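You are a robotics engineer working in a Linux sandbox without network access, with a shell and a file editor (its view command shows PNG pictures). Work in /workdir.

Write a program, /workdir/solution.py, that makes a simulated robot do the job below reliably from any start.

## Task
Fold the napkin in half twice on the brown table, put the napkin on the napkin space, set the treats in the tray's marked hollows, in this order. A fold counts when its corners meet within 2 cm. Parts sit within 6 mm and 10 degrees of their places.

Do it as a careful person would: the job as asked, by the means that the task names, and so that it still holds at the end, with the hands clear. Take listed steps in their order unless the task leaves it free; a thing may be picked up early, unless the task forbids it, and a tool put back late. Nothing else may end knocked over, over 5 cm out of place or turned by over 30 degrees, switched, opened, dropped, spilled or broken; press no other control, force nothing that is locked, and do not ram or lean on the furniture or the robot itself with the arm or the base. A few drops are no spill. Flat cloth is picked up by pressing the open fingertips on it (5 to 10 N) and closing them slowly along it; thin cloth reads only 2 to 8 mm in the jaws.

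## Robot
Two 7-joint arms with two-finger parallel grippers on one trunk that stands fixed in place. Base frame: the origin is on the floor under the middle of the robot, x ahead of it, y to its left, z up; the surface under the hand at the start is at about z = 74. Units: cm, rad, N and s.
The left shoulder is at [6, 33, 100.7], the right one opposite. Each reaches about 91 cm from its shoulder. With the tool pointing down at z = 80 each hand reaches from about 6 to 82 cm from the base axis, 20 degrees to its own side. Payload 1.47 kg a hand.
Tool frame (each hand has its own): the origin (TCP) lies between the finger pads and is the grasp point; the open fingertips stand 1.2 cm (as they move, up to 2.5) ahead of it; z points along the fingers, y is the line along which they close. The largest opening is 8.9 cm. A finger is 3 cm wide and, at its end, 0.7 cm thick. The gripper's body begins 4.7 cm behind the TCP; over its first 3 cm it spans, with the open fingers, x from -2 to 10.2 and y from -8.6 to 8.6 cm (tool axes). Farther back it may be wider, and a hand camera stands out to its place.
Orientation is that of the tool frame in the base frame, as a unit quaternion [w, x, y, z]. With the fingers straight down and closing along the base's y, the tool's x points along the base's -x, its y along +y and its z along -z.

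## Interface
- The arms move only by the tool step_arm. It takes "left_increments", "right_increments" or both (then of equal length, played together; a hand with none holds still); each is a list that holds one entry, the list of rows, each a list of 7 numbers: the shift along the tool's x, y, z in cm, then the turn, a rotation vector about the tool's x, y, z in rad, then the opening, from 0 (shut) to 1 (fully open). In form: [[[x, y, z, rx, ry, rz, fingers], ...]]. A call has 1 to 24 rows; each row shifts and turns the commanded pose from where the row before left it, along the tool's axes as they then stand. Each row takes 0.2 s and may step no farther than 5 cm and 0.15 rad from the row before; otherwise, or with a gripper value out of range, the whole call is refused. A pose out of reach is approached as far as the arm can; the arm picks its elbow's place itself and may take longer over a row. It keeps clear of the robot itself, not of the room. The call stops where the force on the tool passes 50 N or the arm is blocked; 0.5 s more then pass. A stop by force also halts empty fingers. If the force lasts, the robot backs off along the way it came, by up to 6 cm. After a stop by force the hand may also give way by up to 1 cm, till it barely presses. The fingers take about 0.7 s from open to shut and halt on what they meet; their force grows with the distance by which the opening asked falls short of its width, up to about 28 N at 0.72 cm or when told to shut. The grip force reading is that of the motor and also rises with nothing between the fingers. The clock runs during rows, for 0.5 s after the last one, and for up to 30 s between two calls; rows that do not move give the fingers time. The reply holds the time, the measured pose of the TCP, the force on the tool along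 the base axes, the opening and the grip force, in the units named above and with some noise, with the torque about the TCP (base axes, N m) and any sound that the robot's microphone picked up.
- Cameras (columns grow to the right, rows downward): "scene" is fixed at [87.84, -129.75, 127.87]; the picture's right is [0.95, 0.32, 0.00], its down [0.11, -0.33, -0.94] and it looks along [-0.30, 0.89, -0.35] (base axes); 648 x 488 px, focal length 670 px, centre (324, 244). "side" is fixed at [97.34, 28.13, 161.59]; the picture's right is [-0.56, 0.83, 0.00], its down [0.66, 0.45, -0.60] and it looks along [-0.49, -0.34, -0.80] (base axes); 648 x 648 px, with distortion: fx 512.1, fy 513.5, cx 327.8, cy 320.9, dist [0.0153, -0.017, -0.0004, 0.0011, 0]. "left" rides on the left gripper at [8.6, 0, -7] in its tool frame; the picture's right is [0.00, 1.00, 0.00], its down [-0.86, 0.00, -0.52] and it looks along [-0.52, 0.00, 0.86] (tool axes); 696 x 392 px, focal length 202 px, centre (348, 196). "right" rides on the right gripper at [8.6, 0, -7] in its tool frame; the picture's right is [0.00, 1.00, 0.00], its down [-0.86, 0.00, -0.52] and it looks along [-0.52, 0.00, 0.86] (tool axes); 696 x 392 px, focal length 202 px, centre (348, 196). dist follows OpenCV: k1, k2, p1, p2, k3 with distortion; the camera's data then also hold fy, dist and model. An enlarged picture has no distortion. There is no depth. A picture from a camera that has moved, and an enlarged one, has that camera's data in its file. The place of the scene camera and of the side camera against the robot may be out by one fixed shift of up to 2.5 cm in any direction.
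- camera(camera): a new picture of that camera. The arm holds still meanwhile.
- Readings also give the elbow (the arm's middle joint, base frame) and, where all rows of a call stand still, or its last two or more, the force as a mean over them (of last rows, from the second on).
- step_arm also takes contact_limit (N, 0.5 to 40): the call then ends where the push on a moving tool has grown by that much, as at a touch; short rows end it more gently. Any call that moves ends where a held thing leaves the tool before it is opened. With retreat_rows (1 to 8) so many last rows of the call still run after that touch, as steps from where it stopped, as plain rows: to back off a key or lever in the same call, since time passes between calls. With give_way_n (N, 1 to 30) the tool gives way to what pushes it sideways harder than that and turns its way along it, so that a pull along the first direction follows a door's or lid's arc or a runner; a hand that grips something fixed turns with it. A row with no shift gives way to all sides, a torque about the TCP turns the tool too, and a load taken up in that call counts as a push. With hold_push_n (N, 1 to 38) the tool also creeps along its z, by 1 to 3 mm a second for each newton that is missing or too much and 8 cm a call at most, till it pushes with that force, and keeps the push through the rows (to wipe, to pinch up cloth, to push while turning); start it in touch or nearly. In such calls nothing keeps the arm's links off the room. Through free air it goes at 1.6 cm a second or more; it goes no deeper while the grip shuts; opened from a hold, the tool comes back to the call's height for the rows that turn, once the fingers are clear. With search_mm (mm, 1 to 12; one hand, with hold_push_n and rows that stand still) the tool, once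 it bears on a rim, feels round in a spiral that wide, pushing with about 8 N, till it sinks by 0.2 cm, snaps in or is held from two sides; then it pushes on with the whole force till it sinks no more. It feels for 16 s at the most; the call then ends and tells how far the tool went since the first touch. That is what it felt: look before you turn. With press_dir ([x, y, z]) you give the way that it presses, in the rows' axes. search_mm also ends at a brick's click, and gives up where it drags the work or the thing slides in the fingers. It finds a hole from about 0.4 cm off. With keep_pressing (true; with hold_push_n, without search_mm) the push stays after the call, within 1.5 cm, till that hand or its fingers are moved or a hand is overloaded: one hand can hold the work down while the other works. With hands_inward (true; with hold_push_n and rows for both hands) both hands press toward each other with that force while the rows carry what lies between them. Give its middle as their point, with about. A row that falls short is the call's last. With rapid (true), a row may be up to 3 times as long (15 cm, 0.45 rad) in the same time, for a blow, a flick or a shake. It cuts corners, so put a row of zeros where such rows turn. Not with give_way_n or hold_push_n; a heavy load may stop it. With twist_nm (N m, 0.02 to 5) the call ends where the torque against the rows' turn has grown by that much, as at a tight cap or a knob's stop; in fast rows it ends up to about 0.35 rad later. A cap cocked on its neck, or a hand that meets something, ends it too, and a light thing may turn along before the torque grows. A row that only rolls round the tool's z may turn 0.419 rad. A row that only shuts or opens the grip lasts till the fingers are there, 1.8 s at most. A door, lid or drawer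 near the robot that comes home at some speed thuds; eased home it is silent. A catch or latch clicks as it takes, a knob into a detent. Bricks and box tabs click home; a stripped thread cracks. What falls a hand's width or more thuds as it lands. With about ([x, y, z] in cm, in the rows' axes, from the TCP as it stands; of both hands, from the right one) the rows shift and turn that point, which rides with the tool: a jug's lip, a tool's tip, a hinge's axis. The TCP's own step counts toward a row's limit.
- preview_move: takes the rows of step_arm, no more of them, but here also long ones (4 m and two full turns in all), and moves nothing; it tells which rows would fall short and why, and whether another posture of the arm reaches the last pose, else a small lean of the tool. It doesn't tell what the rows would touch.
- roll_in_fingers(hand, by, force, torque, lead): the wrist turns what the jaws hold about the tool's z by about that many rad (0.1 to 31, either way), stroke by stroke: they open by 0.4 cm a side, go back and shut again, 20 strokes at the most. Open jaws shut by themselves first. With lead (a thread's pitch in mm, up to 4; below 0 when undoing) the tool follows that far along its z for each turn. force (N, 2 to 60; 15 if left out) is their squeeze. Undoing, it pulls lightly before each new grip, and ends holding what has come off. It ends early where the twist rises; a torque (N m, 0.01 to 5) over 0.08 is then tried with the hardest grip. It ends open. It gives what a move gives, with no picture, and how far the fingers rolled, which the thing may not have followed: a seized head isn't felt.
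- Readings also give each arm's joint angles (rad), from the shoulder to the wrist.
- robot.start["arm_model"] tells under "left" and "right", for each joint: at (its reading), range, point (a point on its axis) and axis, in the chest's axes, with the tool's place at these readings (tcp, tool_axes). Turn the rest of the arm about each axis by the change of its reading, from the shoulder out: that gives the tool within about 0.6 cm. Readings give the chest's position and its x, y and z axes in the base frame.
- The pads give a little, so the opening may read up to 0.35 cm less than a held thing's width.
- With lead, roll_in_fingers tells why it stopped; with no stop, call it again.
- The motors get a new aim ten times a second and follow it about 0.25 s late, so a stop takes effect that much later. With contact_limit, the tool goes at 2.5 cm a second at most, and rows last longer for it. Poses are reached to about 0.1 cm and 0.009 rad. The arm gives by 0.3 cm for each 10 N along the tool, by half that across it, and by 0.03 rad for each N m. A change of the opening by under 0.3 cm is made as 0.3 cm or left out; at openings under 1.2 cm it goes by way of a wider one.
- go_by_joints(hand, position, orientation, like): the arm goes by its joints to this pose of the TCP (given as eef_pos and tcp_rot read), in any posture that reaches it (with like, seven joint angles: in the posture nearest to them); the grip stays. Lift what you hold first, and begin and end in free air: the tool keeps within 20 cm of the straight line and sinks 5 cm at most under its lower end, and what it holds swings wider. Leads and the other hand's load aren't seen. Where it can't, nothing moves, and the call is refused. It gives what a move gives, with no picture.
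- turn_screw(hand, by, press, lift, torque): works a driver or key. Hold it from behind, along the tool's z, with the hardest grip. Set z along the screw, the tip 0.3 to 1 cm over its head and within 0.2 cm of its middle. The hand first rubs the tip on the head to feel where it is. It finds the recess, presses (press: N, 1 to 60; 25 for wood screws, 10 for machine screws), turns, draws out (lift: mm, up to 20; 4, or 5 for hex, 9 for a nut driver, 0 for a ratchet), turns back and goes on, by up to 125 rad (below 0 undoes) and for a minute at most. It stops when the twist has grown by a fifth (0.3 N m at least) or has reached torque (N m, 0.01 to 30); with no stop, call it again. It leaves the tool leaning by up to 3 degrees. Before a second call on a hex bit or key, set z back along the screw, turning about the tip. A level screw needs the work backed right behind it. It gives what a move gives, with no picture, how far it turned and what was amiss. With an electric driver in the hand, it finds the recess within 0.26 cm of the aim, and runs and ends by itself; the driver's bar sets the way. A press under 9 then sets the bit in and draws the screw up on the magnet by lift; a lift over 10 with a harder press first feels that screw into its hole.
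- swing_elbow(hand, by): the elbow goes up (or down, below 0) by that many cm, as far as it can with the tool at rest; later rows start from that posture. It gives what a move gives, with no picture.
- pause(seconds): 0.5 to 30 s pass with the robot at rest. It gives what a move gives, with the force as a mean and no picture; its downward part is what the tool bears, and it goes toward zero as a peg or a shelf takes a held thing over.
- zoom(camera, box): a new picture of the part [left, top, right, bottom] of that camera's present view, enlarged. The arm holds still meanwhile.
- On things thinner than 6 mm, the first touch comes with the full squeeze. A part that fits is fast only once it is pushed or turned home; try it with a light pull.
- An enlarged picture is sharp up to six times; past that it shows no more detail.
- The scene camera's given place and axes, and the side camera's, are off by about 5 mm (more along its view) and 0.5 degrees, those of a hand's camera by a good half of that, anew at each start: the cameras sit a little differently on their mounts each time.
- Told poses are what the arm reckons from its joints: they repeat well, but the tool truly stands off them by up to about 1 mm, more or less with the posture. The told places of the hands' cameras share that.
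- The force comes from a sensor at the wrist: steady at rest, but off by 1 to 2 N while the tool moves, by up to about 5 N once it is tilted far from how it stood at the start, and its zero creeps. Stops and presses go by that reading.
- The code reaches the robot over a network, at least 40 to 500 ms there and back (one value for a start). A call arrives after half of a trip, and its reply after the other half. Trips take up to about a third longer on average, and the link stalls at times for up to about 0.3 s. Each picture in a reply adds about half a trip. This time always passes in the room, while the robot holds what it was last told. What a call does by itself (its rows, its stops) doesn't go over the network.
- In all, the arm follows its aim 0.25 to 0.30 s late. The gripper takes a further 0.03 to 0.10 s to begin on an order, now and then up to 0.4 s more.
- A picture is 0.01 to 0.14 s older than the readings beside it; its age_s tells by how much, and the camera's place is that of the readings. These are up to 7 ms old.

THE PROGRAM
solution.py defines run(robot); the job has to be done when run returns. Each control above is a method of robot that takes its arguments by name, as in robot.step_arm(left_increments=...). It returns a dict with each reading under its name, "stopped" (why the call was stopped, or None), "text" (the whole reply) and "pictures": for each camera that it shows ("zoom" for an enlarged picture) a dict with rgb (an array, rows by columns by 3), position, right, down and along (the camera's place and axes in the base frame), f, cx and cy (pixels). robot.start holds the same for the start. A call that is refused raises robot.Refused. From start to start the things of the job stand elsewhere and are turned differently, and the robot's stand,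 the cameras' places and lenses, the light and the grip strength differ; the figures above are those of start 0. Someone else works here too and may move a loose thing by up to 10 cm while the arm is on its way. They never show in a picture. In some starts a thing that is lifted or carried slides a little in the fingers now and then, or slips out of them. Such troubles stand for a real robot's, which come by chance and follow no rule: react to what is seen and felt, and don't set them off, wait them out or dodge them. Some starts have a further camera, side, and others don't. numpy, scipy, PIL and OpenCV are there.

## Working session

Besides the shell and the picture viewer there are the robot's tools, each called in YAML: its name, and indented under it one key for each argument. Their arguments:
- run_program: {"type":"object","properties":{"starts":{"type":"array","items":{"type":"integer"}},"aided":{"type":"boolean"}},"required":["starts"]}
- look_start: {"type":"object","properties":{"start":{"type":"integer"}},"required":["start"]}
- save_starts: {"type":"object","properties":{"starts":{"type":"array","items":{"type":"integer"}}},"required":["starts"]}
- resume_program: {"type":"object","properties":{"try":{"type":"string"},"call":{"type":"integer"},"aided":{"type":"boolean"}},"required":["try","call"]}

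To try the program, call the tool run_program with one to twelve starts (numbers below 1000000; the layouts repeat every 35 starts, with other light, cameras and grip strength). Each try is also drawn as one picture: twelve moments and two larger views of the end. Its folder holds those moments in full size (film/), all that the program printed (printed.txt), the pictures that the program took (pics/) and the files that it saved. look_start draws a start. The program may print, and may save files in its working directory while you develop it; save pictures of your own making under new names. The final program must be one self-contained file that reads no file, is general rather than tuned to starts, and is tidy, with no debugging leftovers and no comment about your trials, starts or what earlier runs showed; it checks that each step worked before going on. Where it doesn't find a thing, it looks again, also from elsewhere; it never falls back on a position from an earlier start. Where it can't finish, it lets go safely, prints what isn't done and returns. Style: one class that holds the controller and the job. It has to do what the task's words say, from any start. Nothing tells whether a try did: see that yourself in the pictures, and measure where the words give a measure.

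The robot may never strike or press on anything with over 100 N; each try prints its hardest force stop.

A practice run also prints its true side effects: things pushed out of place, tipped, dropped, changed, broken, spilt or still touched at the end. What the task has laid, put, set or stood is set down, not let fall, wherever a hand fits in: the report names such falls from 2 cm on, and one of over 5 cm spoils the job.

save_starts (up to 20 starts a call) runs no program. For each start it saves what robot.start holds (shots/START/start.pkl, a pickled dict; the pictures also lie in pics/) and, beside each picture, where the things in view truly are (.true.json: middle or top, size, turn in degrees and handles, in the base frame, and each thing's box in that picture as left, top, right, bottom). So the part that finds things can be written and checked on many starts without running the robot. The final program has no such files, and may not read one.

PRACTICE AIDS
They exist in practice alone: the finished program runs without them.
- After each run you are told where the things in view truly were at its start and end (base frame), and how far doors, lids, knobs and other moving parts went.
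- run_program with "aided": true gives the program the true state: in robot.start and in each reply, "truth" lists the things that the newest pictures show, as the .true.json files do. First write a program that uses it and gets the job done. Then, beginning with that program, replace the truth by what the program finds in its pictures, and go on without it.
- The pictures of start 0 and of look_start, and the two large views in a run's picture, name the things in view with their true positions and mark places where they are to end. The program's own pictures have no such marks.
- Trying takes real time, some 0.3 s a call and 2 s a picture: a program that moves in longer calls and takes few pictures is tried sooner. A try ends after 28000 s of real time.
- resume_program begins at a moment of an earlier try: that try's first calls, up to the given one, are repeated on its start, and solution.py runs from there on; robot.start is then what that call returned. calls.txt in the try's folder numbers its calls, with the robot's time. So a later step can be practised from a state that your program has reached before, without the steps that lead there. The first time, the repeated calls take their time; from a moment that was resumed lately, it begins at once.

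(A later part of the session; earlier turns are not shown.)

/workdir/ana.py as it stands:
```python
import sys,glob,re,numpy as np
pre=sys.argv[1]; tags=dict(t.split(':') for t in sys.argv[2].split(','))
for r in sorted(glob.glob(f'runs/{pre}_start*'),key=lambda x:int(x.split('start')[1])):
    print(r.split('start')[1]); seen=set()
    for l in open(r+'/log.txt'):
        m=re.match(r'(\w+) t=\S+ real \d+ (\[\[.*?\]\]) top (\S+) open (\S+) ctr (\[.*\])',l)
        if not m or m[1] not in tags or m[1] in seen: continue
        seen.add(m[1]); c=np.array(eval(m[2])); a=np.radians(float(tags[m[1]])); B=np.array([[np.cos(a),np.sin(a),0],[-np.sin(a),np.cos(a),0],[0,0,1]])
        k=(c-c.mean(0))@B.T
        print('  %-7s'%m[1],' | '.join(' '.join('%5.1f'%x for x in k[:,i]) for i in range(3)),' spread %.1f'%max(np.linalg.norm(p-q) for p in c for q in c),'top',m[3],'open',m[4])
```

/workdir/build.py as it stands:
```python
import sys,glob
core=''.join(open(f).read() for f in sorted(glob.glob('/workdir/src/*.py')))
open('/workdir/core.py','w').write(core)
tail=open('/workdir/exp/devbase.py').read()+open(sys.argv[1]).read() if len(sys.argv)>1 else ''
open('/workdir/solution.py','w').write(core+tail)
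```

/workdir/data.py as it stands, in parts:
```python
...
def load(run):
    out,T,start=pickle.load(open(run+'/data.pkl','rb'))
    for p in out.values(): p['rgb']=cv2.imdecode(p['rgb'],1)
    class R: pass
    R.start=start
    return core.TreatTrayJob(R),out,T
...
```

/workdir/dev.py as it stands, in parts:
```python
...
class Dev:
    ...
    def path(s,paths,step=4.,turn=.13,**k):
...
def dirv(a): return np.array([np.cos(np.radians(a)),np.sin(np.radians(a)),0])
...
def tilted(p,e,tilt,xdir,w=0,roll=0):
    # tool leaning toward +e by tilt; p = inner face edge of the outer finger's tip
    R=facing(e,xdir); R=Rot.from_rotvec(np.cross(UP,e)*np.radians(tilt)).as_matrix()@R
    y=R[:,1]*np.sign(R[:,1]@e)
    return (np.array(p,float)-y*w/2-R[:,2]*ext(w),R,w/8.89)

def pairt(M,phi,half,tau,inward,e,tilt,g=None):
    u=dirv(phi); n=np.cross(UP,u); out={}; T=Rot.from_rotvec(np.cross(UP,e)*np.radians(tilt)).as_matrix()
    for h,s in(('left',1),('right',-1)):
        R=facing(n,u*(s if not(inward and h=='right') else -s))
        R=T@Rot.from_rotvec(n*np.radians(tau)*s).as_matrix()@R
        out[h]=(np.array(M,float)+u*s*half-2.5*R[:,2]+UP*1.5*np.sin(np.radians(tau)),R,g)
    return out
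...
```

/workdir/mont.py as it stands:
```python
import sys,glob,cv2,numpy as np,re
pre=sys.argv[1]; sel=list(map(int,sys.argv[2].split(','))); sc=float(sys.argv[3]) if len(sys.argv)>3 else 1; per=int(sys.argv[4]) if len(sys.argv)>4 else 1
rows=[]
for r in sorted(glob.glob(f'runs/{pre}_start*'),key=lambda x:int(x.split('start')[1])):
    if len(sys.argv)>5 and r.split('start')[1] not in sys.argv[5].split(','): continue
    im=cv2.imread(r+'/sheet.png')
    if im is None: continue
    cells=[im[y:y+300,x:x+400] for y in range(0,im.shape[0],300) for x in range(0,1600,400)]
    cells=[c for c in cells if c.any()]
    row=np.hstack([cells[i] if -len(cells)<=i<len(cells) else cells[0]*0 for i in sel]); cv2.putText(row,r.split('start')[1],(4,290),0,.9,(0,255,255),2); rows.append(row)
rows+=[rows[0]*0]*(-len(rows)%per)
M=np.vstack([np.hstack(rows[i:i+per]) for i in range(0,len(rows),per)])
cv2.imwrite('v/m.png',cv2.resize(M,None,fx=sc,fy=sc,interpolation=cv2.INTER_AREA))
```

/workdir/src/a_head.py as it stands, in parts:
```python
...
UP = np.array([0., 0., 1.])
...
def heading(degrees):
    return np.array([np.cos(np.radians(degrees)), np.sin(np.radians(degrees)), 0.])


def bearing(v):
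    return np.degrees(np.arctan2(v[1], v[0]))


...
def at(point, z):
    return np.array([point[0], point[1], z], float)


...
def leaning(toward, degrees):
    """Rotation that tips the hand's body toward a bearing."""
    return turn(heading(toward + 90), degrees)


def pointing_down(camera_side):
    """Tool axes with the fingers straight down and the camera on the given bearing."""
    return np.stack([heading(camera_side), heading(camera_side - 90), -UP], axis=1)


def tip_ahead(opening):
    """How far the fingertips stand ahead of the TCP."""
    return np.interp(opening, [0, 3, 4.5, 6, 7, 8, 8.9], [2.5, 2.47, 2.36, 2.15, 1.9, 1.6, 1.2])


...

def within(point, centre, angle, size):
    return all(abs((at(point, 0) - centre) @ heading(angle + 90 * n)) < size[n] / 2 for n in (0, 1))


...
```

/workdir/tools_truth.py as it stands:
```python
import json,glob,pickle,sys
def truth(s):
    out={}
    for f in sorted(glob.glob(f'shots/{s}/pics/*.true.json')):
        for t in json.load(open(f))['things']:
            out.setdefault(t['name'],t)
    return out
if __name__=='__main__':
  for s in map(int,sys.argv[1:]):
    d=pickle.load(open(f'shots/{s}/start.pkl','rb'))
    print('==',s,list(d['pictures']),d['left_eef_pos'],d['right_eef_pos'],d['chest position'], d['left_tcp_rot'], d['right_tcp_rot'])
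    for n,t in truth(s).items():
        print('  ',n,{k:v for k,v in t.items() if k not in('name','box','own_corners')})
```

```bash
cd /workdir && python ana.py 026 open:20,pinch:20,open2:20,fenceB:20 | cut -c1-112; grep -E "SHORT|STOP" runs/026_*/log.txt | cut -c9-150; python mont.py 026 1,3,4,5 0.9 1 9,219,359,289
```

```text
9
  open     15.9 -15.8 -16.0  15.8 |   0.0   0.3  -0.3  -0.0 |  -0.0  -0.0  -0.0   0.1  spread 31.8 top 75.7 open
  pinch    12.1 -11.7 -12.2  11.9 |   0.9  -0.5  -1.2   0.8 |  -0.0  -0.0  -0.0   0.1  spread 24.4 top 77.0 open
  open2     0.9  -0.8  -0.7   0.7 |   0.8  -0.0  -1.5   0.8 |  -0.2   0.0   0.1  -0.1  spread 2.8 top 76.7 open 
  fenceB    0.8  -0.7  -0.6   0.6 |   0.2  -0.1  -0.4   0.3 |  -0.2   0.0   0.3  -0.1  spread 1.6 top 76.2 open 
44
  open     16.1 -15.7 -16.1  15.6 |   0.1  -0.1  -0.1   0.1 |  -0.0  -0.0   0.0   0.0  spread 32.2 top 75.2 open
  pinch    12.3 -11.8 -12.2  11.8 |  -0.0  -0.1  -0.3   0.4 |  -0.0  -0.0   0.0   0.0  spread 24.5 top 77.2 open
  open2     0.8  -0.5  -0.4   0.1 |   0.0  -0.0  -0.3   0.3 |  -0.0   0.0  -0.0   0.0  spread 1.3 top 76.0 open 
  fenceB    0.8  -0.4  -0.3  -0.1 |   0.0   0.0  -0.1   0.1 |  -0.0   0.0  -0.0   0.0  spread 1.2 top 76.1 open 
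79
  open     16.2 -15.7 -16.2  15.7 |   0.2   0.1  -0.2  -0.1 |  -0.0  -0.0   0.0   0.0  spread 32.4 top 75.5 open
  pinch    15.5 -15.1 -15.4  15.1 |   0.2  -0.1  -0.3   0.1 |  -0.0  -0.0   0.0   0.0  spread 30.9 top 76.3 open
  open2    15.6 -15.2 -15.6  15.2 |   0.1  -0.0  -0.2   0.1 |  -0.0  -0.0   0.0   0.0  spread 31.2 top 76.4 open
  fenceB   15.8 -15.5 -15.6  15.3 |  -0.3   0.7   0.1  -0.5 |  -0.2  -0.2   0.5  -0.1  spread 31.4 top 75.8 open
114
  open     16.1 -15.8 -16.1  15.8 |  -0.0   0.1  -0.0  -0.0 |  -0.2  -0.2   0.4  -0.1  spread 32.1 top 75.5 open
  pinch    12.7 -12.0 -12.1  11.4 |   0.2   0.1  -0.2  -0.0 |  -0.2  -0.2   0.3  -0.1  spread 24.9 top 77.1 open
  open2     0.5   0.0   0.4  -0.9 |   0.1   0.3   0.1  -0.5 |   0.0   0.0  -0.1   0.1  spread 1.5 top 76.5 open 
  fenceB    0.5   0.2   0.3  -1.0 |   0.0   0.2   0.1  -0.3 |  -0.1  -0.1  -0.2   0.5  spread 1.6 top 76.1 open 
149
  open     16.0 -15.6 -16.1  15.7 |   0.1   0.0  -0.1  -0.1 |  -0.0  -0.0   0.1  -0.0  spread 32.1 top 75.5 open
  pinch    12.0 -11.3 -12.2  11.5 |  -0.1   0.3   0.2  -0.3 |  -0.0  -0.0   0.0   0.0  spread 24.2 top 77.4 open
  open2     0.3  -0.3   0.1  -0.1 |  -0.3   0.6   0.0  -0.4 |   0.0   0.0  -0.1   0.1  spread 1.1 top 75.7 open 
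  fenceB    0.3  -0.2   0.1  -0.2 |  -0.3   0.6   0.0  -0.4 |  -0.0   0.0  -0.0   0.0  spread 1.0 top 75.4 open 
184
  open     16.2 -15.7 -16.1  15.6 |  -0.0   0.0   0.0  -0.0 |  -0.0  -0.0   0.0   0.0  spread 32.2 top 75.4 open
  pinch    12.0 -11.5 -12.0  11.5 |   0.0  -0.0  -0.1   0.1 |  -0.0  -0.0   0.0   0.0  spread 24.0 top 77.5 open
  open2    -0.1  -0.9   0.6   0.4 |  -0.4  -0.2   0.0   0.5 |   0.0   0.0  -0.2   0.1  spread 1.5 top 76.8 open 
  fenceB   -0.3  -0.6   0.7   0.2 |  -0.3   0.3   0.0  -0.0 |  -0.2  -0.1  -0.2   0.3  spread 1.3 top 75.8 open 
219
  open     16.2 -15.6 -16.3  15.7 |   0.2  -0.3  -0.1   0.2 |  -0.3  -0.3  -0.2   0.9  spread 32.5 top 75.8 open
  pinch    11.2  -9.9 -10.6   9.3 |   0.3   0.2  -0.3  -0.1 |  -0.3  -0.3  -0.2   0.7  spread 21.7 top 77.3 open
  open2     1.7  -0.1  -1.9   0.4 |  -0.0   0.7  -0.3  -0.4 |  -0.1  -0.1  -0.1   0.3  spread 3.6 top 77.0 open 
  fenceB    1.7  -0.1  -1.7   0.1 |   0.1   0.5   0.2  -0.7 |  -0.1  -0.2  -0.2   0.4  spread 3.5 top 77.2 open 
254
  open     16.1 -15.8 -16.1  15.7 |   0.0   0.0  -0.1   0.0 |  -0.0  -0.0   0.0   0.0  spread 32.3 top 75.3 open
  pinch    11.9 -11.4 -11.7  11.2 |  -0.0  -0.1  -0.2   0.2 |  -0.0  -0.0   0.0   0.0  spread 23.6 top 77.4 open
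  open2     0.4  -0.1   0.0  -0.2 |  -0.1   0.2   0.0  -0.1 |  -0.1  -0.0  -0.1   0.3  spread 0.7 top 76.2 open 
  fenceB    0.3  -0.1   0.1  -0.3 |  -0.2   0.2   0.2  -0.2 |  -0.1   0.0  -0.1   0.2  spread 0.7 top 76.1 open 
289
  open     16.1 -15.8 -16.1  15.8 |  -0.0  -0.1   0.1   0.1 |  -0.0  -0.0   0.0   0.0  spread 32.2 top 75.5 open
  pinch    11.5 -11.1 -11.5  11.1 |  -0.5   0.2   0.4  -0.1 |  -0.0  -0.0   0.0   0.0  spread 23.0 top 77.5 open
  open2     0.2   0.0   0.1  -0.3 |  -0.2   0.1  -0.0   0.2 |   0.0   0.0  -0.1   0.1  spread 0.6 top 76.7 open 
  fenceB    0.2   0.1   0.2  -0.4 |  -0.1   0.0   0.0   0.0 |   0.1   0.0  -0.3   0.1  spread 0.7 top 76.6 open 
324
  open     16.2 -15.8 -16.2  15.8 |   0.2  -0.1  -0.2   0.2 |  -0.0  -0.0   0.0   0.0  spread 32.4 top 75.5 open
  pinch    10.8  -9.9 -11.2  10.3 |   0.5  -0.4  -0.6   0.5 |  -0.0  -0.0   0.1  -0.0  spread 22.0 top 77.2 open
  open2     0.2  -0.2   0.4  -0.3 |  -0.3   0.0   0.6  -0.3 |   0.0  -0.1   0.0   0.0  spread 1.1 top 76.4 open 
  fenceB    0.2  -0.2   0.5  -0.5 |  -0.2   0.0   0.5  -0.3 |  -0.1   0.0   0.0   0.0  spread 1.3 top 76.0 open 
359
  open     16.2 -15.7 -16.1  15.7 |  -0.1   0.1  -0.0   0.0 |  -0.2  -0.2  -0.1   0.4  spread 32.2 top 75.3 open
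  pinch    11.2 -11.0 -11.2  11.0 |  -0.1   0.1  -0.1   0.2 |  -0.2  -0.2  -0.1   0.3  spread 22.4 top 77.6 open
  open2     1.0  -0.7  -0.4   0.1 |  -0.2   0.3  -0.1   0.0 |   0.4  -0.3  -0.4   0.4  spread 1.9 top 77.1 open 
  fenceB    0.4  -0.4  -0.2   0.2 |  -0.2   0.2   0.0  -0.0 |   0.2  -0.2  -0.3   0.4  spread 1.0 top 77.3 open 
394
  open     16.2 -15.7 -15.9  15.4 |   0.0   0.0  -0.1   0.0 |  -0.0  -0.0   0.0   0.0  spread 32.1 top 75.3 open
  pinch    11.5 -11.3 -11.5  11.3 |  -0.5   0.5   0.2  -0.2 |  -0.0  -0.0   0.0   0.0  spread 23.1 top 77.6 open
  open2     0.1  -0.2  -0.0   0.1 |  -1.0   0.3   0.3   0.5 |  -0.1  -0.0  -0.1   0.3  spread 1.5 top 76.9 open 
  fenceB    0.1  -0.2   0.0   0.1 |  -1.1   0.3   0.3   0.4 |  -0.1   0.0  -0.1   0.2  spread 1.6 top 76.8 open 
_start114/log.txt:STOPPED step_arm stopped in row 7 (left hand): the force on the tool changed by as much as was asked; the commanded pose now
_start149/log.txt:SHORT right 0.7 0.01 11 time_s: 48.6 | left_eef_pos: [56.13, 20.61, 91.37] | left_tcp_rot: [0.069, 0.571, 0.816, -0.05] | le
_start149/log.txt:STOPPED step_arm stopped in row 7 (left hand): the force on the tool changed by as much as was asked; the commanded pose now
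_start149/log.txt:STOPPED step_arm stopped in row 3 (right hand): the force on the tool passed its limit at 50 N (the readings are from after 
_start184/log.txt:SHORT right 0.7 0.01 11 time_s: 45.1 | left_eef_pos: [56.07, 20.56, 91.23] | left_tcp_rot: [0.068, 0.571, 0.816, -0.054] | l
_start184/log.txt:STOPPED step_arm stopped in row 7 (left hand): the force on the tool changed by as much as was asked; the commanded pose now
_start219/log.txt:STOPPED step_arm stopped in row 3 (left hand): the held thing left the tool; the commanded pose is now the measured one time
_start219/log.txt:SHORT left 13.0 0.0 10 time_s: 53.6 | left_eef_pos: [45.8, 18.61, 81.82] | left_tcp_rot: [0.073, 0.566, 0.82, -0.048] | left
_start219/log.txt:SHORT right 13.4 0.01 10 time_s: 53.6 | left_eef_pos: [45.8, 18.61, 81.82] | left_tcp_rot: [0.073, 0.566, 0.82, -0.048] | le
_start219/log.txt:STOPPED step_arm stopped in row 7 (left hand): the force on the tool changed by as much as was asked; the commanded pose now
_start254/log.txt:SHORT right 0.7 0.01 10 time_s: 48.0 | left_eef_pos: [55.16, 20.3, 90.35] | left_tcp_rot: [0.07, 0.571, 0.817, -0.049] | lef
_start254/log.txt:STOPPED step_arm stopped in row 8 (left hand): the force on the tool changed by as much as was asked; the commanded pose now
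_start289/log.txt:STOPPED step_arm stopped in row 7 (left hand): the force on the tool changed by as much as was asked; the commanded pose now
_start324/log.txt:SHORT right 0.7 0.01 10 time_s: 54.6 | left_eef_pos: [55.02, 20.34, 90.66] | left_tcp_rot: [0.074, 0.567, 0.819, -0.049] | l
_start324/log.txt:STOPPED step_arm stopped in row 8 (left hand): the force on the tool changed by as much as was asked; the commanded pose now
_start359/log.txt:STOPPED step_arm stopped in row 7 (left hand): the force on the tool changed by as much as was asked; the commanded pose now
_start394/log.txt:STOPPED step_arm stopped in row 8 (left hand): the force on the tool changed by as much as was asked; the commanded pose now
_start44/log.txt:SHORT right 0.6 0.01 11 time_s: 45.8 | left_eef_pos: [55.98, 20.68, 91.4] | left_tcp_rot: [0.07, 0.569, 0.818, -0.05] | left_
_start44/log.txt:STOPPED step_arm stopped in row 7 (left hand): the force on the tool changed by as much as was asked; the commanded pose now 
_start79/log.txt:STOPPED step_arm stopped in row 6 (left hand): the held thing left the tool; the commanded pose is now the measured one time_
_start79/log.txt:STOPPED step_arm stopped in row 3 (left hand): the held thing left the tool; the commanded pose is now the measured one time_
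_start79/log.txt:SHORT left 14.1 0.01 12 time_s: 42.7 | left_eef_pos: [46.25, 18.5, 81.89] | left_tcp_rot: [0.072, 0.572, 0.816, -0.048] | lef
_start79/log.txt:SHORT right 14.3 0.0 12 time_s: 42.7 | left_eef_pos: [46.25, 18.5, 81.89] | left_tcp_rot: [0.072, 0.572, 0.816, -0.048] | lef
_start79/log.txt:STOPPED step_arm stopped in row 7 (left hand): the force on the tool changed by as much as was asked; the commanded pose now 
_start9/log.txt:SHORT right 0.6 0.01 12 time_s: 43.5 | left_eef_pos: [56.15, 20.54, 91.41] | left_tcp_rot: [0.071, 0.571, 0.816, -0.051] | lef
_start9/log.txt:STOPPED step_arm stopped in row 7 (left hand): the force on the tool changed by as much as was asked; the commanded pose now l
```

View /workdir/v/m.png

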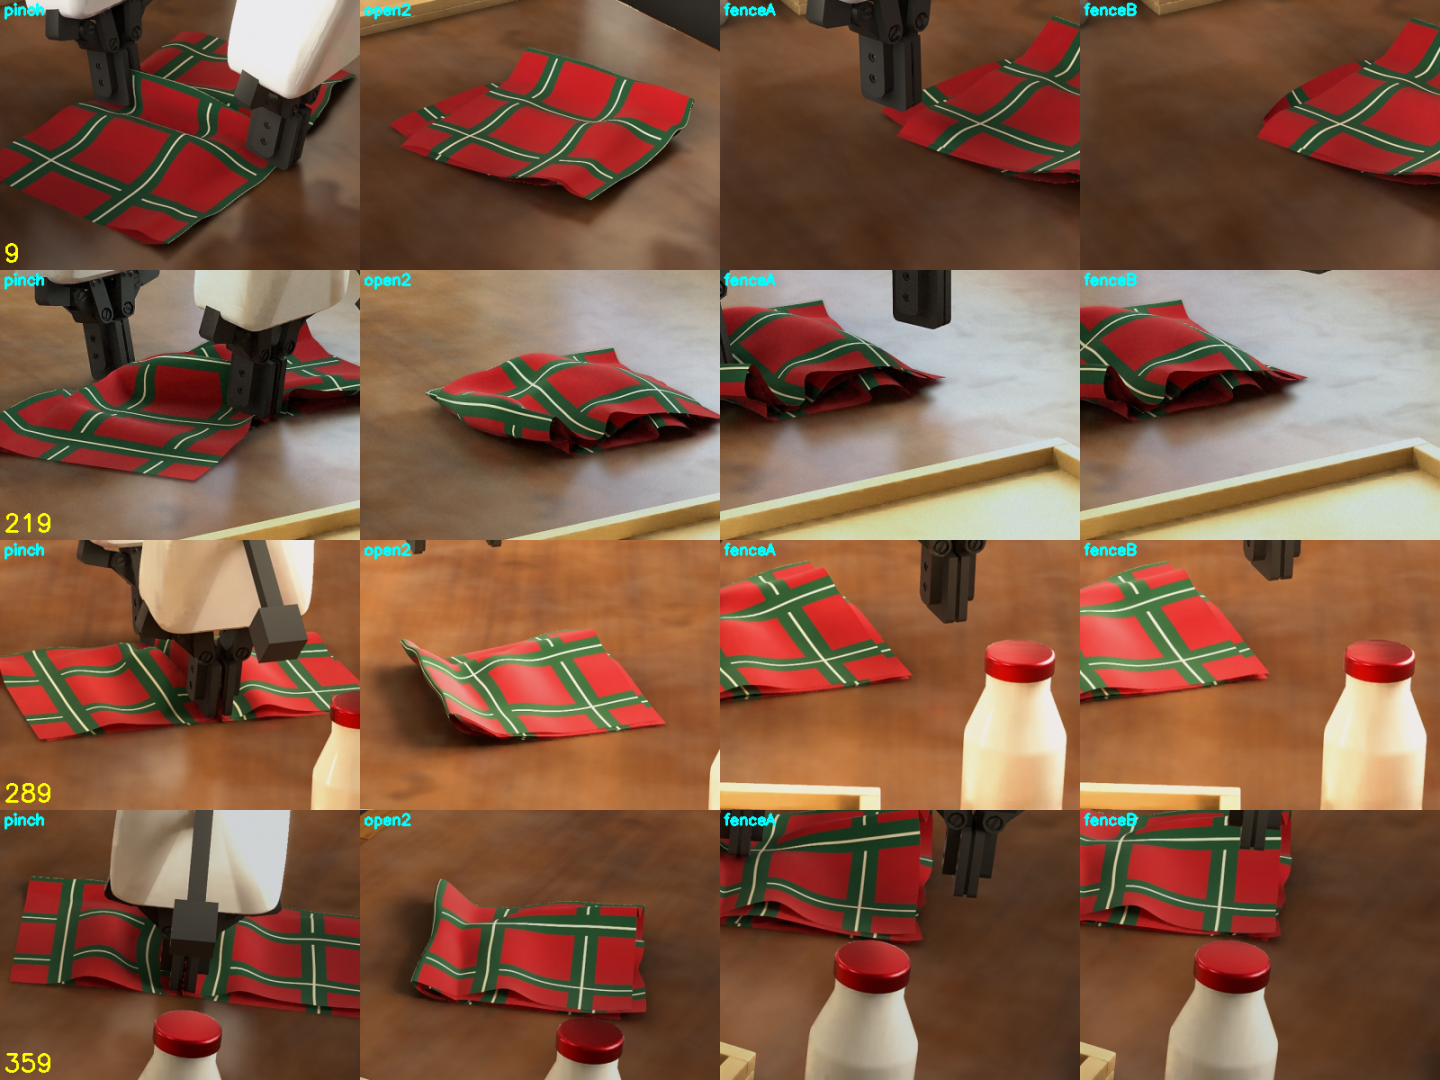

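```bash
cd /workdir
cat data.py | head -30; python - <<'E'
import json,glob,numpy as np
for s in range(20):
    T={}
    for f in glob.glob(f'shots/{s}/**/*.true.json',recursive=True):
        j=json.load(open(f))
        for t in (j['things'] if isinstance(j,dict) else j): T[t['name']]=t
    c=np.array(T['napkin']['own_corners']); M=c.mean(0); u=c[0]+c[3]-c[1]-c[2]; phi=np.degrees(np.arctan2(u[1],u[0]))
    r=M-14*u/np.linalg.norm(u)
    tb=T['brown table']; print(s,M[:2].round(0),round(phi),'right',r[:2].round(0),round(np.hypot(r[0]-6,r[1]+33)),'edge',(tb.get('top') or tb.get('centre') or [tb])[0] if 0 else {k:v for k,v in tb.items() if k in('top','middle','top_centre')},[n for n in T if n not in('napkin','brown table','napkin space','wooden treat tray','small milk bottle','mince pie','small orange','small apple','carrot') and 'card' not in n])
E
```

```text
import pickle,cv2,numpy as np,importlib,sys
sys.path.insert(0,'/workdir')
import core
def load(run):
    out,T,start=pickle.load(open(run+'/data.pkl','rb'))
    for p in out.values(): p['rgb']=cv2.imdecode(p['rgb'],1)
    class R: pass
    R.start=start
    return core.TreatTrayJob(R),out,T
def sheet(ims,per,name='v/m.png',scale=1):
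    ims=list(ims); H=max(i.shape[0] for i in ims); W=max(i.shape[1] for i in ims)
    ims=[np.pad(i if i.ndim==3 else np.dstack([i]*3),((0,H-i.shape[0]),(0,W-i.shape[1]),(0,0))) for i in ims]; ims+=[ims[0]*0]*(-len(ims)%per)
    M=np.vstack([np.hstack(ims[i:i+per]) for i in range(0,len(ims),per)])
    cv2.imwrite(name,cv2.resize(M.clip(0,255).astype('uint8'),None,fx=scale,fy=scale,interpolation=cv2.INTER_AREA)[...,::-1])
import glob,json,re
from tools_truth import truth
def load2(run):
    s=int(run.split('start')[1]); calls={}
    for l in open(run+'/calls.txt'):
        m=re.match(r'\s*(\d+)',l)
        if m: calls[int(m[1])]=l
    pics=[]
    for f in sorted(glob.glob(run+'/pics/*_zoom.json')):
        d=json.load(open(f)); p={k:(np.array(v) if isinstance(v,list) else v) for k,v in d.items()}
        p['rgb']=cv2.imread(f[:-4]+'png')[...,::-1].copy(); p['n']=int(f.split('/')[-1][:3]); pics.append(p)
    class R: pass
    R.start=pickle.load(open('shots/0/start.pkl','rb'))
    return core.TreatTrayJob(R),pics,truth(s%35) if s%35<20 else None
def each():
    for s,(r,m) in sorted(pickle.load(open('mounts.pkl','rb')).items()):
0 [50. 17.] 89 right [50.  3.] 57 edge {'top': [66.0, -5.0, 74.0]} []
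1 [60. 22.] 90 right [60.  8.] 68 edge {'top': [66.0, 0.0, 74.0]} []
2 [48. 33.] 79 right [45. 19.] 65 edge {'top': [61.0, 10.0, 74.0]} []
3 [45. 30.] 95 right [46. 16.] 63 edge {'top': [61.0, 5.0, 74.0]} []
4 [48. 20.] 71 right [43.  6.] 54 edge {'top': [61.0, -5.0, 74.0]} []
5 [58. 21.] 73 right [54.  8.] 63 edge {'top': [71.0, -5.0, 74.0]} []
6 [47. 31.] 85 right [46. 17.] 63 edge {'top': [61.0, 5.0, 74.0]} []
7 [56. 21.] 111 right [61.  8.] 69 edge {'top': [66.0, -5.0, 74.0]} []
8 [52. 33.] 92 right [53. 19.] 70 edge {'top': [61.0, 10.0, 74.0]} []
9 [45. 19.] 91 right [45.  5.] 55 edge {'top': [61.0, -5.0, 74.0]} []
10 [58. 27.] 86 right [57. 13.] 69 edge {'top': [66.0, 5.0, 74.0]} []
11 [56. 30.] 73 right [52. 16.] 68 edge {'top': [66.0, 5.0, 74.0]} []
12 [49. 36.] 96 right [50. 22.] 71 edge {'top': [66.0, 10.0, 74.0]} []
13 [46. 23.] 89 right [46.  9.] 58 edge {'top': [61.0, 0.0, 74.0]} []
14 [47. 26.] 79 right [45. 12.] 60 edge {'top': [61.0, 0.0, 74.0]} []
15 [39.  7.] 92 right [39. -7.] 42 edge {'top': [56.0, -10.0, 74.0]} []
16 [45. 30.] 96 right [46. 16.] 63 edge {'top': [61.0, 5.0, 74.0]} []
17 [51. 20.] 90 right [51.  6.] 59 edge {'top': [61.0, -5.0, 74.0]} []
18 [43. 30.] 106 right [46. 17.] 64 edge {'top': [56.0, 5.0, 74.0]} []
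19 [51. 19.] 83 right [49.  5.] 57 edge {'top': [66.0, -5.0, 74.0]} []
```

```bash
cd /workdir && ls src && python - <<'E'
import re
p='src/a_head.py'; s=open(p).read()
if 'Hold = ' not in s:
    s=s.replace('''def within(point, centre, angle, size):
    return all(abs((at(point, 0) - centre) @ heading(angle + 90 * n)) < size[n] / 2 for n in (0, 1))
''','''def outside(points, centre, angle, size):
    """How far points lie outside a rectangle; below zero within it."""
    local = (points - centre) @ np.c_[heading(angle), heading(angle + 90)]
    return (np.abs(local) - np.divide(size, 2)).max(-1)


def within(point, centre, angle, size):
    return outside(at(point, 0), centre, angle, size) < 0


# How the hands hold a crease. half: half their spacing; splay: how far each leans outward
# length: cloth that hangs from the fingertips; drag, tail: how far it is drawn along while and after it is lowered
Hold = namedtuple('Hold', 'half splay back_to_back length drag tail')
FIRST_FOLD = Hold(14.0, {'left': 0, 'right': 0}, False, 13.7, 2.0, 0.7)
SECOND_FOLD = Hold(5.7, {'left': 12, 'right': 12}, True, 11.55, 2.0, 2.0)
CARRYING = Hold(0.0, {'right': 0}, False, 13.8, 1.0, 0.3)


def on_crease(hold, middle, toward, lean=0., opening=None):
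    """Waypoint with the shut fingertips on a crease that is to be laid down toward a bearing."""
    waypoint = {}
    for hand, splay in hold.splay.items():
        side = toward + (90 if hand == 'right' else -90)
        axes = leaning(toward, lean) @ leaning(side, splay) @ pointing_down(side if hold.back_to_back else toward - 90)
        tip = middle + hold.half * heading(side) + 1.5 * np.sin(np.radians(splay)) * UP
        waypoint[hand] = tip - tip_ahead(0) * axes[:, 2], axes, opening
    return waypoint


def laying(hold, end, toward, lean):
    """(fingertips, lean) along the way on which hanging cloth is laid flat, with the fingertips going to end."""
    forward, run = heading(toward), hold.length + hold.drag
    touch = end - (run + hold.tail) * forward
    steps = [(touch - 2 * forward + (hold.length + 2.5) * UP, 0.)]
    for share in np.linspace(0, 1, 9):
        height = np.interp(share, (0, 1), (hold.length - 0.3, 1.5))
        steps.append((touch + run * (1 - (1 - share) ** 1.4) * forward + height * UP, lean * np.clip(1.3 * share - 0.15, 0, 1)))
    return steps + [(end + 1.5 * UP, lean), (end + (1 + lean / 150) * UP, lean)]


def scooping(lip, toward, lean, opening):
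    """Pose of a hand that leans toward a bearing, with the inner edge of its lower fingertip at lip."""
    axes = leaning(toward, lean) @ pointing_down(toward - 90)
    return lip + axes[:, 1] * opening / 2 - axes[:, 2] * tip_ahead(opening), axes, opening
''')
    open(p,'w').write(s)
E
python - <<'E'
import sys; sys.path.insert(0,'/workdir')
import subprocess; subprocess.run(['python','build.py'],cwd='/workdir')
import core,dev,numpy as np
a=dev.tilted(np.array([40,10,74.5]),dev.dirv(200),38,dev.dirv(110),4); b=core.scooping(np.array([40,10,74.5]),200,38,4)
print(np.abs(a[0]-b[0]).max(),np.abs(a[1]-b[1]).max())
a=dev.pairt(np.array([40,10,74.5]),110,5.7,12,False,dev.dirv(200),20); b=core.on_crease(core.SECOND_FOLD,np.array([40,10,74.5]),200,20)
print([(np.abs(a[h][0]-b[h][0]).max(),np.abs(a[h][1]-b[h][1]).max()) for h in a])
a=dev.pairt(np.array([40,10,74.5]),20,14,0,True,dev.dirv(110),20); b=core.on_crease(core.FIRST_FOLD,np.array([40,10,74.5]),110,20)
print([(np.abs(a[h][0]-b[h][0]).max(),np.abs(a[h][1]-b[h][1]).max()) for h in a])
E
cat tools_truth.py exp/treats.py
```

```text
a_head.py
b_motion.py
c_camera.py
d_napkin_vision.py
e_thing_vision.py
f_survey.py
h_treats.py
0.0 2.220446049250313e-16
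[(np.float64(0.0), np.float64(1.1102230246251565e-16)), (np.float64(7.105427357601002e-15), np.float64(2.7755575615628914e-16))]
[(np.float64(0.0), np.float64(1.1102230246251565e-16)), (np.float64(0.0), np.float64(1.1102230246251565e-16))]
import json,glob,pickle,sys
def truth(s):
    out={}
    for f in sorted(glob.glob(f'shots/{s}/pics/*.true.json')):
        for t in json.load(open(f))['things']:
            out.setdefault(t['name'],t)
    return out
if __name__=='__main__':
  for s in map(int,sys.argv[1:]):
    d=pickle.load(open(f'shots/{s}/start.pkl','rb'))
    print('==',s,list(d['pictures']),d['left_eef_pos'],d['right_eef_pos'],d['chest position'], d['left_tcp_rot'], d['right_tcp_rot'])
    for n,t in truth(s).items():
        print('  ',n,{k:v for k,v in t.items() if k not in('name','box','own_corners')})

class Dev(Dev):
    def carry(s,name,*a):
        def rel():
            s.call('zoom',camera='right',box=[198,150,498,320]); p,R=s.pose('right'); return (np.array(s.T[name]['centre'])-p)@R,s.T[name]['tilt'],s.width('right')
        r0=rel(); ok=super().carry(name,*a); r1=rel()
        if np.abs(r0[0]-r1[0]).max()>.17 or r0[1]!=r1[1]: s.note('SLID',name,r0,r1)
        return ok
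@guarded
def run(j):
    j.survey(); j.note('survey',j.tray,list(j.treats))
    j.set_treats(); print(j.report_treats(),'real %.0f'%(time.time()-j.t0))
```

```bash
cd /workdir && ls src exp && wc -l src/*.py && cat src/a_head.py
```

```text
exp:
collect.py
devbase.py
pie.py
s1.py
s2.py
s3.py
treats.py

src:
a_head.py
b_motion.py
c_camera.py
d_napkin_vision.py
e_thing_vision.py
f_survey.py
h_treats.py
  219 src/a_head.py
  119 src/b_motion.py
   68 src/c_camera.py
   50 src/d_napkin_vision.py
  100 src/e_thing_vision.py
   51 src/f_survey.py
  213 src/h_treats.py
  820 total
"""Fold a napkin twice, lay it on its space in the tray, then set the treats in their hollows."""
import itertools
from collections import namedtuple

import cv2
import numpy as np
from scipy import ndimage, optimize
from scipy.spatial.transform import Rotation

HANDS = ('left', 'right')
UP = np.array([0., 0., 1.])
TABLE = 74.0
FULL_OPENING = 8.89
CAMERA_IN_TOOL = np.array([8.6, 0., -7.])
CLEAR_RAY = np.array([-0.24, 0., 0.97])  # middle of the view that the fingers leave free (tool axes)
REST_POSTURE = np.array([0., 0., 0., 2., 0., 1., 0.])
MOUNT_ERROR = np.array([0.25, 0.25, 0.3, 0.005, 0.005, 0.005])  # usual shift and turn of a hand camera

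NAPKIN, PITCH, BAND = 32.0, 6.4, 1.8  # side, and spacing and width of its green bands


class Failed(Exception):
    """A step could not be done."""


def heading(degrees):
    return np.array([np.cos(np.radians(degrees)), np.sin(np.radians(degrees)), 0.])


def bearing(v):
    return np.degrees(np.arctan2(v[1], v[0]))


def wrap(degrees, period=360.):
    return (degrees + period / 2) % period - period / 2


def at(point, z):
    return np.array([point[0], point[1], z], float)


def apart(a, b):
    return np.hypot(a[0] - b[0], a[1] - b[1])


def turn(axis, degrees):
    return Rotation.from_rotvec(np.asarray(axis) * np.radians(degrees)).as_matrix()


def leaning(toward, degrees):
    """Rotation that tips the hand's body toward a bearing."""
    return turn(heading(toward + 90), degrees)


def pointing_down(camera_side):
    """Tool axes with the fingers straight down and the camera on the given bearing."""
    return np.stack([heading(camera_side), heading(camera_side - 90), -UP], axis=1)


def tip_ahead(opening):
    """How far the fingertips stand ahead of the TCP."""
    return np.interp(opening, [0, 3, 4.5, 6, 7, 8, 8.9], [2.5, 2.47, 2.36, 2.15, 1.9, 1.6, 1.2])


def redness(rgb):
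    return (rgb[..., 0] - rgb[..., 1]) / (rgb[..., 0] + rgb[..., 1] + 20)


def plaid(along, across):
    """The napkin's redness at these distances from a crossing of its bands."""
    band = [np.clip(0.5 + 5 * (BAND / 2 - np.abs(wrap(d, PITCH))), 0, 1) for d in (along[:, None], across[None, :])]
    return (0.6 - np.maximum(*band)).astype(np.float32)


def best_match(image, template):
    """Correlation of the template's best fit and the (row, column) of its middle there."""
    scores = cv2.matchTemplate(np.nan_to_num(image, nan=0.15), template, cv2.TM_CCOEFF_NORMED)
    row, column = np.unravel_index(scores.argmax(), scores.shape)
    scores = np.pad(scores, 1, mode='reflect')
    lines = scores[row:row + 3, column + 1], scores[row + 1, column:column + 3]
    fraction = [0.5 * (a - c) / min(a - 2 * b + c, -1e-6) for a, b, c in lines]
    return scores.max(), np.array([row, column]) + fraction + (np.array(template.shape) - 1) / 2


def place_of(places, index):
    return places[0, 0] + index[0] * (places[1, 0] - places[0, 0]) + index[1] * (places[0, 1] - places[0, 0])


def brightness(rgb):
    return np.log(rgb[..., 1] + rgb[..., 2] + 40)


def warmth(rgb):
    return np.log(np.maximum(rgb[..., 0] - rgb[..., 2], 0) + 40)


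def depth_of_colour(rgb):
    return 2 * np.log((rgb[..., 0] + 20) / (rgb[..., 1] + rgb[..., 2] + 40))


def ring(radius, sign=1, centre=(0, 0)):
    """Outline rows (x, y, nx, ny); the normals point inward for sign 1."""
    out = np.array([heading(a)[:2] for a in np.arange(0, 360, 10)])
    return np.c_[centre + radius * out, -sign * out]


def polygon(corners, sign=1):
    """Outline rows of a counter-clockwise polygon."""
    rows = []
    for a, b in zip(np.array(corners, float), np.roll(corners, -1, axis=0)):
        length = np.linalg.norm(b - a)
        normal = sign * np.array([a[1] - b[1], b[0] - a[0]]) / length
        count = int(np.ceil(length / 0.6))
        rows += [np.r_[a + (b - a) * (n + 0.5) / count, normal] for n in range(count)]
    return np.array(rows)


def rectangle(length, width, sign=1, centre=(0, 0)):
    return polygon(np.array([(-1, -1), (1, -1), (1, 1), (-1, 1)]) * [length / 2, width / 2] + centre, sign)


def placed(local, centre, angle):
    """Points given along and to the left of a bearing, in the base frame."""
    local = np.asarray(local, float)
    return centre + local[..., :1] * heading(angle) + local[..., 1:2] * heading(angle + 90)


def outside(points, centre, angle, size):
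    """How far points lie outside a rectangle; below zero within it."""
    local = (points - centre) @ np.c_[heading(angle), heading(angle + 90)]
    return (np.abs(local) - np.divide(size, 2)).max(-1)


def within(point, centre, angle, size):
    return outside(at(point, 0), centre, angle, size) < 0


# How the hands hold a crease. half: half their spacing; splay: how far each leans outward
# length: cloth that hangs from the fingertips; drag, tail: how far it is drawn along while and after it is lowered
Hold = namedtuple('Hold', 'half splay back_to_back length drag tail')
FIRST_FOLD = Hold(14.0, {'left': 0, 'right': 0}, False, 13.7, 2.0, 0.7)
SECOND_FOLD = Hold(5.7, {'left': 12, 'right': 12}, True, 11.55, 2.0, 2.0)
CARRYING = Hold(0.0, {'right': 0}, False, 13.8, 1.0, 0.3)


def on_crease(hold, middle, toward, lean=0., opening=None):
    """Waypoint with the shut fingertips on a crease that is to be laid down toward a bearing."""
    waypoint = {}
    for hand, splay in hold.splay.items():
        side = toward + (90 if hand == 'right' else -90)
        axes = leaning(toward, lean) @ leaning(side, splay) @ pointing_down(side if hold.back_to_back else toward - 90)
        tip = middle + hold.half * heading(side) + 1.5 * np.sin(np.radians(splay)) * UP
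        waypoint[hand] = tip - tip_ahead(0) * axes[:, 2], axes, opening
    return waypoint


def laying(hold, end, toward, lean):
    """(fingertips, lean) along the way on which hanging cloth is laid flat, with the fingertips going to end."""
    forward, run = heading(toward), hold.length + hold.drag
    touch = end - (run + hold.tail) * forward
    steps = [(touch - 2 * forward + (hold.length + 2.5) * UP, 0.)]
    for share in np.linspace(0, 1, 9):
        height = np.interp(share, (0, 1), (hold.length - 0.3, 1.5))
        steps.append((touch + run * (1 - (1 - share) ** 1.4) * forward + height * UP, lean * np.clip(1.3 * share - 0.15, 0, 1)))
    return steps + [(end + 1.5 * UP, lean), (end + (1 + lean / 150) * UP, lean)]


def scooping(lip, toward, lean, opening):
    """Pose of a hand that leans toward a bearing, with the inner edge of its lower fingertip at lip."""
    axes = leaning(toward, lean) @ pointing_down(toward - 90)
    return lip + axes[:, 1] * opening / 2 - axes[:, 2] * tip_ahead(opening), axes, opening


# outline, level: what is seen from above and how high it lies; turns: the bearings to try for it
# tint: green's share between blue and red; squeeze: opening asked of the jaws; grip: height of the fingertips
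Treat = namedtuple('Treat', 'outline level turns features least tint width squeeze height grip hollow')
CARROT_SIDE = [(-5.8, 0.9), (-4.6, 1.26), (1.2, 1.15), (4.95, 0.85), (5.9, 0.28)]
CARROT = polygon([(x, -y) for x, y in CARROT_SIDE] + CARROT_SIDE[::-1])
PIE = np.r_[ring(2.13, -1), polygon([heading(36 * n)[:2] * (0.95 if n % 2 else 2.0) for n in range(10)])]
TREATS = {
    'carrot': Treat(CARROT, 1.1, range(0, 360, 6), [warmth], 0.78, (0.2, 0.6), 2.3, 1.5, 2.5, 0.2, (4.43, 0.)),
    'pie': Treat(PIE, 2.7, range(0, 72, 9), [brightness], 0.55, None, 5.4, 4.9, 2.9, 1.25, (9.62, -4.5)),
    'apple': Treat(ring(2.77), 2.6, [0], [redness, depth_of_colour], 0.5, (-0.6, 0.18), 5.5, 4.7, 4.8, 1.3, (17.03, -4.5)),
    'orange': Treat(ring(2.8), 2.2, [0], [warmth, depth_of_colour], 0.55, (0.2, 0.8), 5.5, 4.7, 4.4, 1.25, (17.03, 6.2)),
    'milk': Treat(ring(1.62), 10.2, [0], [redness, depth_of_colour], 0.6, (-0.6, 0.18), 4.8, 4.0, 10.4, 4.0, (9.62, 6.2)),
}
TRAY_TOP, TRAY_FLOOR, TRAY_SIZE = TABLE + 1.8, TABLE + 0.8, (41.3, 23.0)
NAPKIN_SPACE, SPACE_SIDE = (-9.15, 0.), 20.85
TRAY_FRAME = np.r_[rectangle(*TRAY_SIZE), rectangle(SPACE_SIDE, SPACE_SIDE, -1, NAPKIN_SPACE),
                   rectangle(3.2, 14, -1, TREATS['carrot'].hollow)]
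HOLLOWS = {name: ring(radius, -1, TREATS[name].hollow)
           for name, radius in (('pie', 2.6), ('apple', 2.4), ('orange', 2.4), ('milk', 2.55))}


def in_hand_boxes(opening):
    """The room that a hand takes, as (lowest, highest) corners in the tool's axes."""
    return np.array([((-1.5, -opening / 2 - 1.0, -1), (1.5, opening / 2 + 1.0, 2.5)),
                     ((-2, -opening / 2 - 2.5, -4), (2, opening / 2 + 2.5, -1)),
                     ((-2, -8.6, -11), (2, 8.6, -4)),
                     ((2, -3, -13), (10.5, 3, -4.7)),
                     ((-4.5, -6.5, -26), (4.5, 6.5, -7.7))])


def surface(name, centre, angle):
    """Points on the sides and top of a treat whose outline lies at this place."""
    treat = TREATS[name]
    shape = CARROT if name == 'carrot' else ring(treat.width / 2)
    sections = [(1, treat.level), (0.6, treat.height)]
    if name == 'milk':
        sections = [(1, 2), (1, 4), (1, 6), (0.8, 8), (0.7, treat.height)]
    return np.concatenate([placed(size * shape[::2, :2], centre + (z - treat.level) * UP, angle)
                           for size, z in sections])


def clearance(position, axes, opening, obstacles):
    local = ((obstacles - position) @ axes)[:, None]
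    low, high = in_hand_boxes(opening).transpose(1, 0, 2)
    return np.linalg.norm(np.maximum(np.maximum(low - local, local - high), 0), axis=2).min(initial=99)
```

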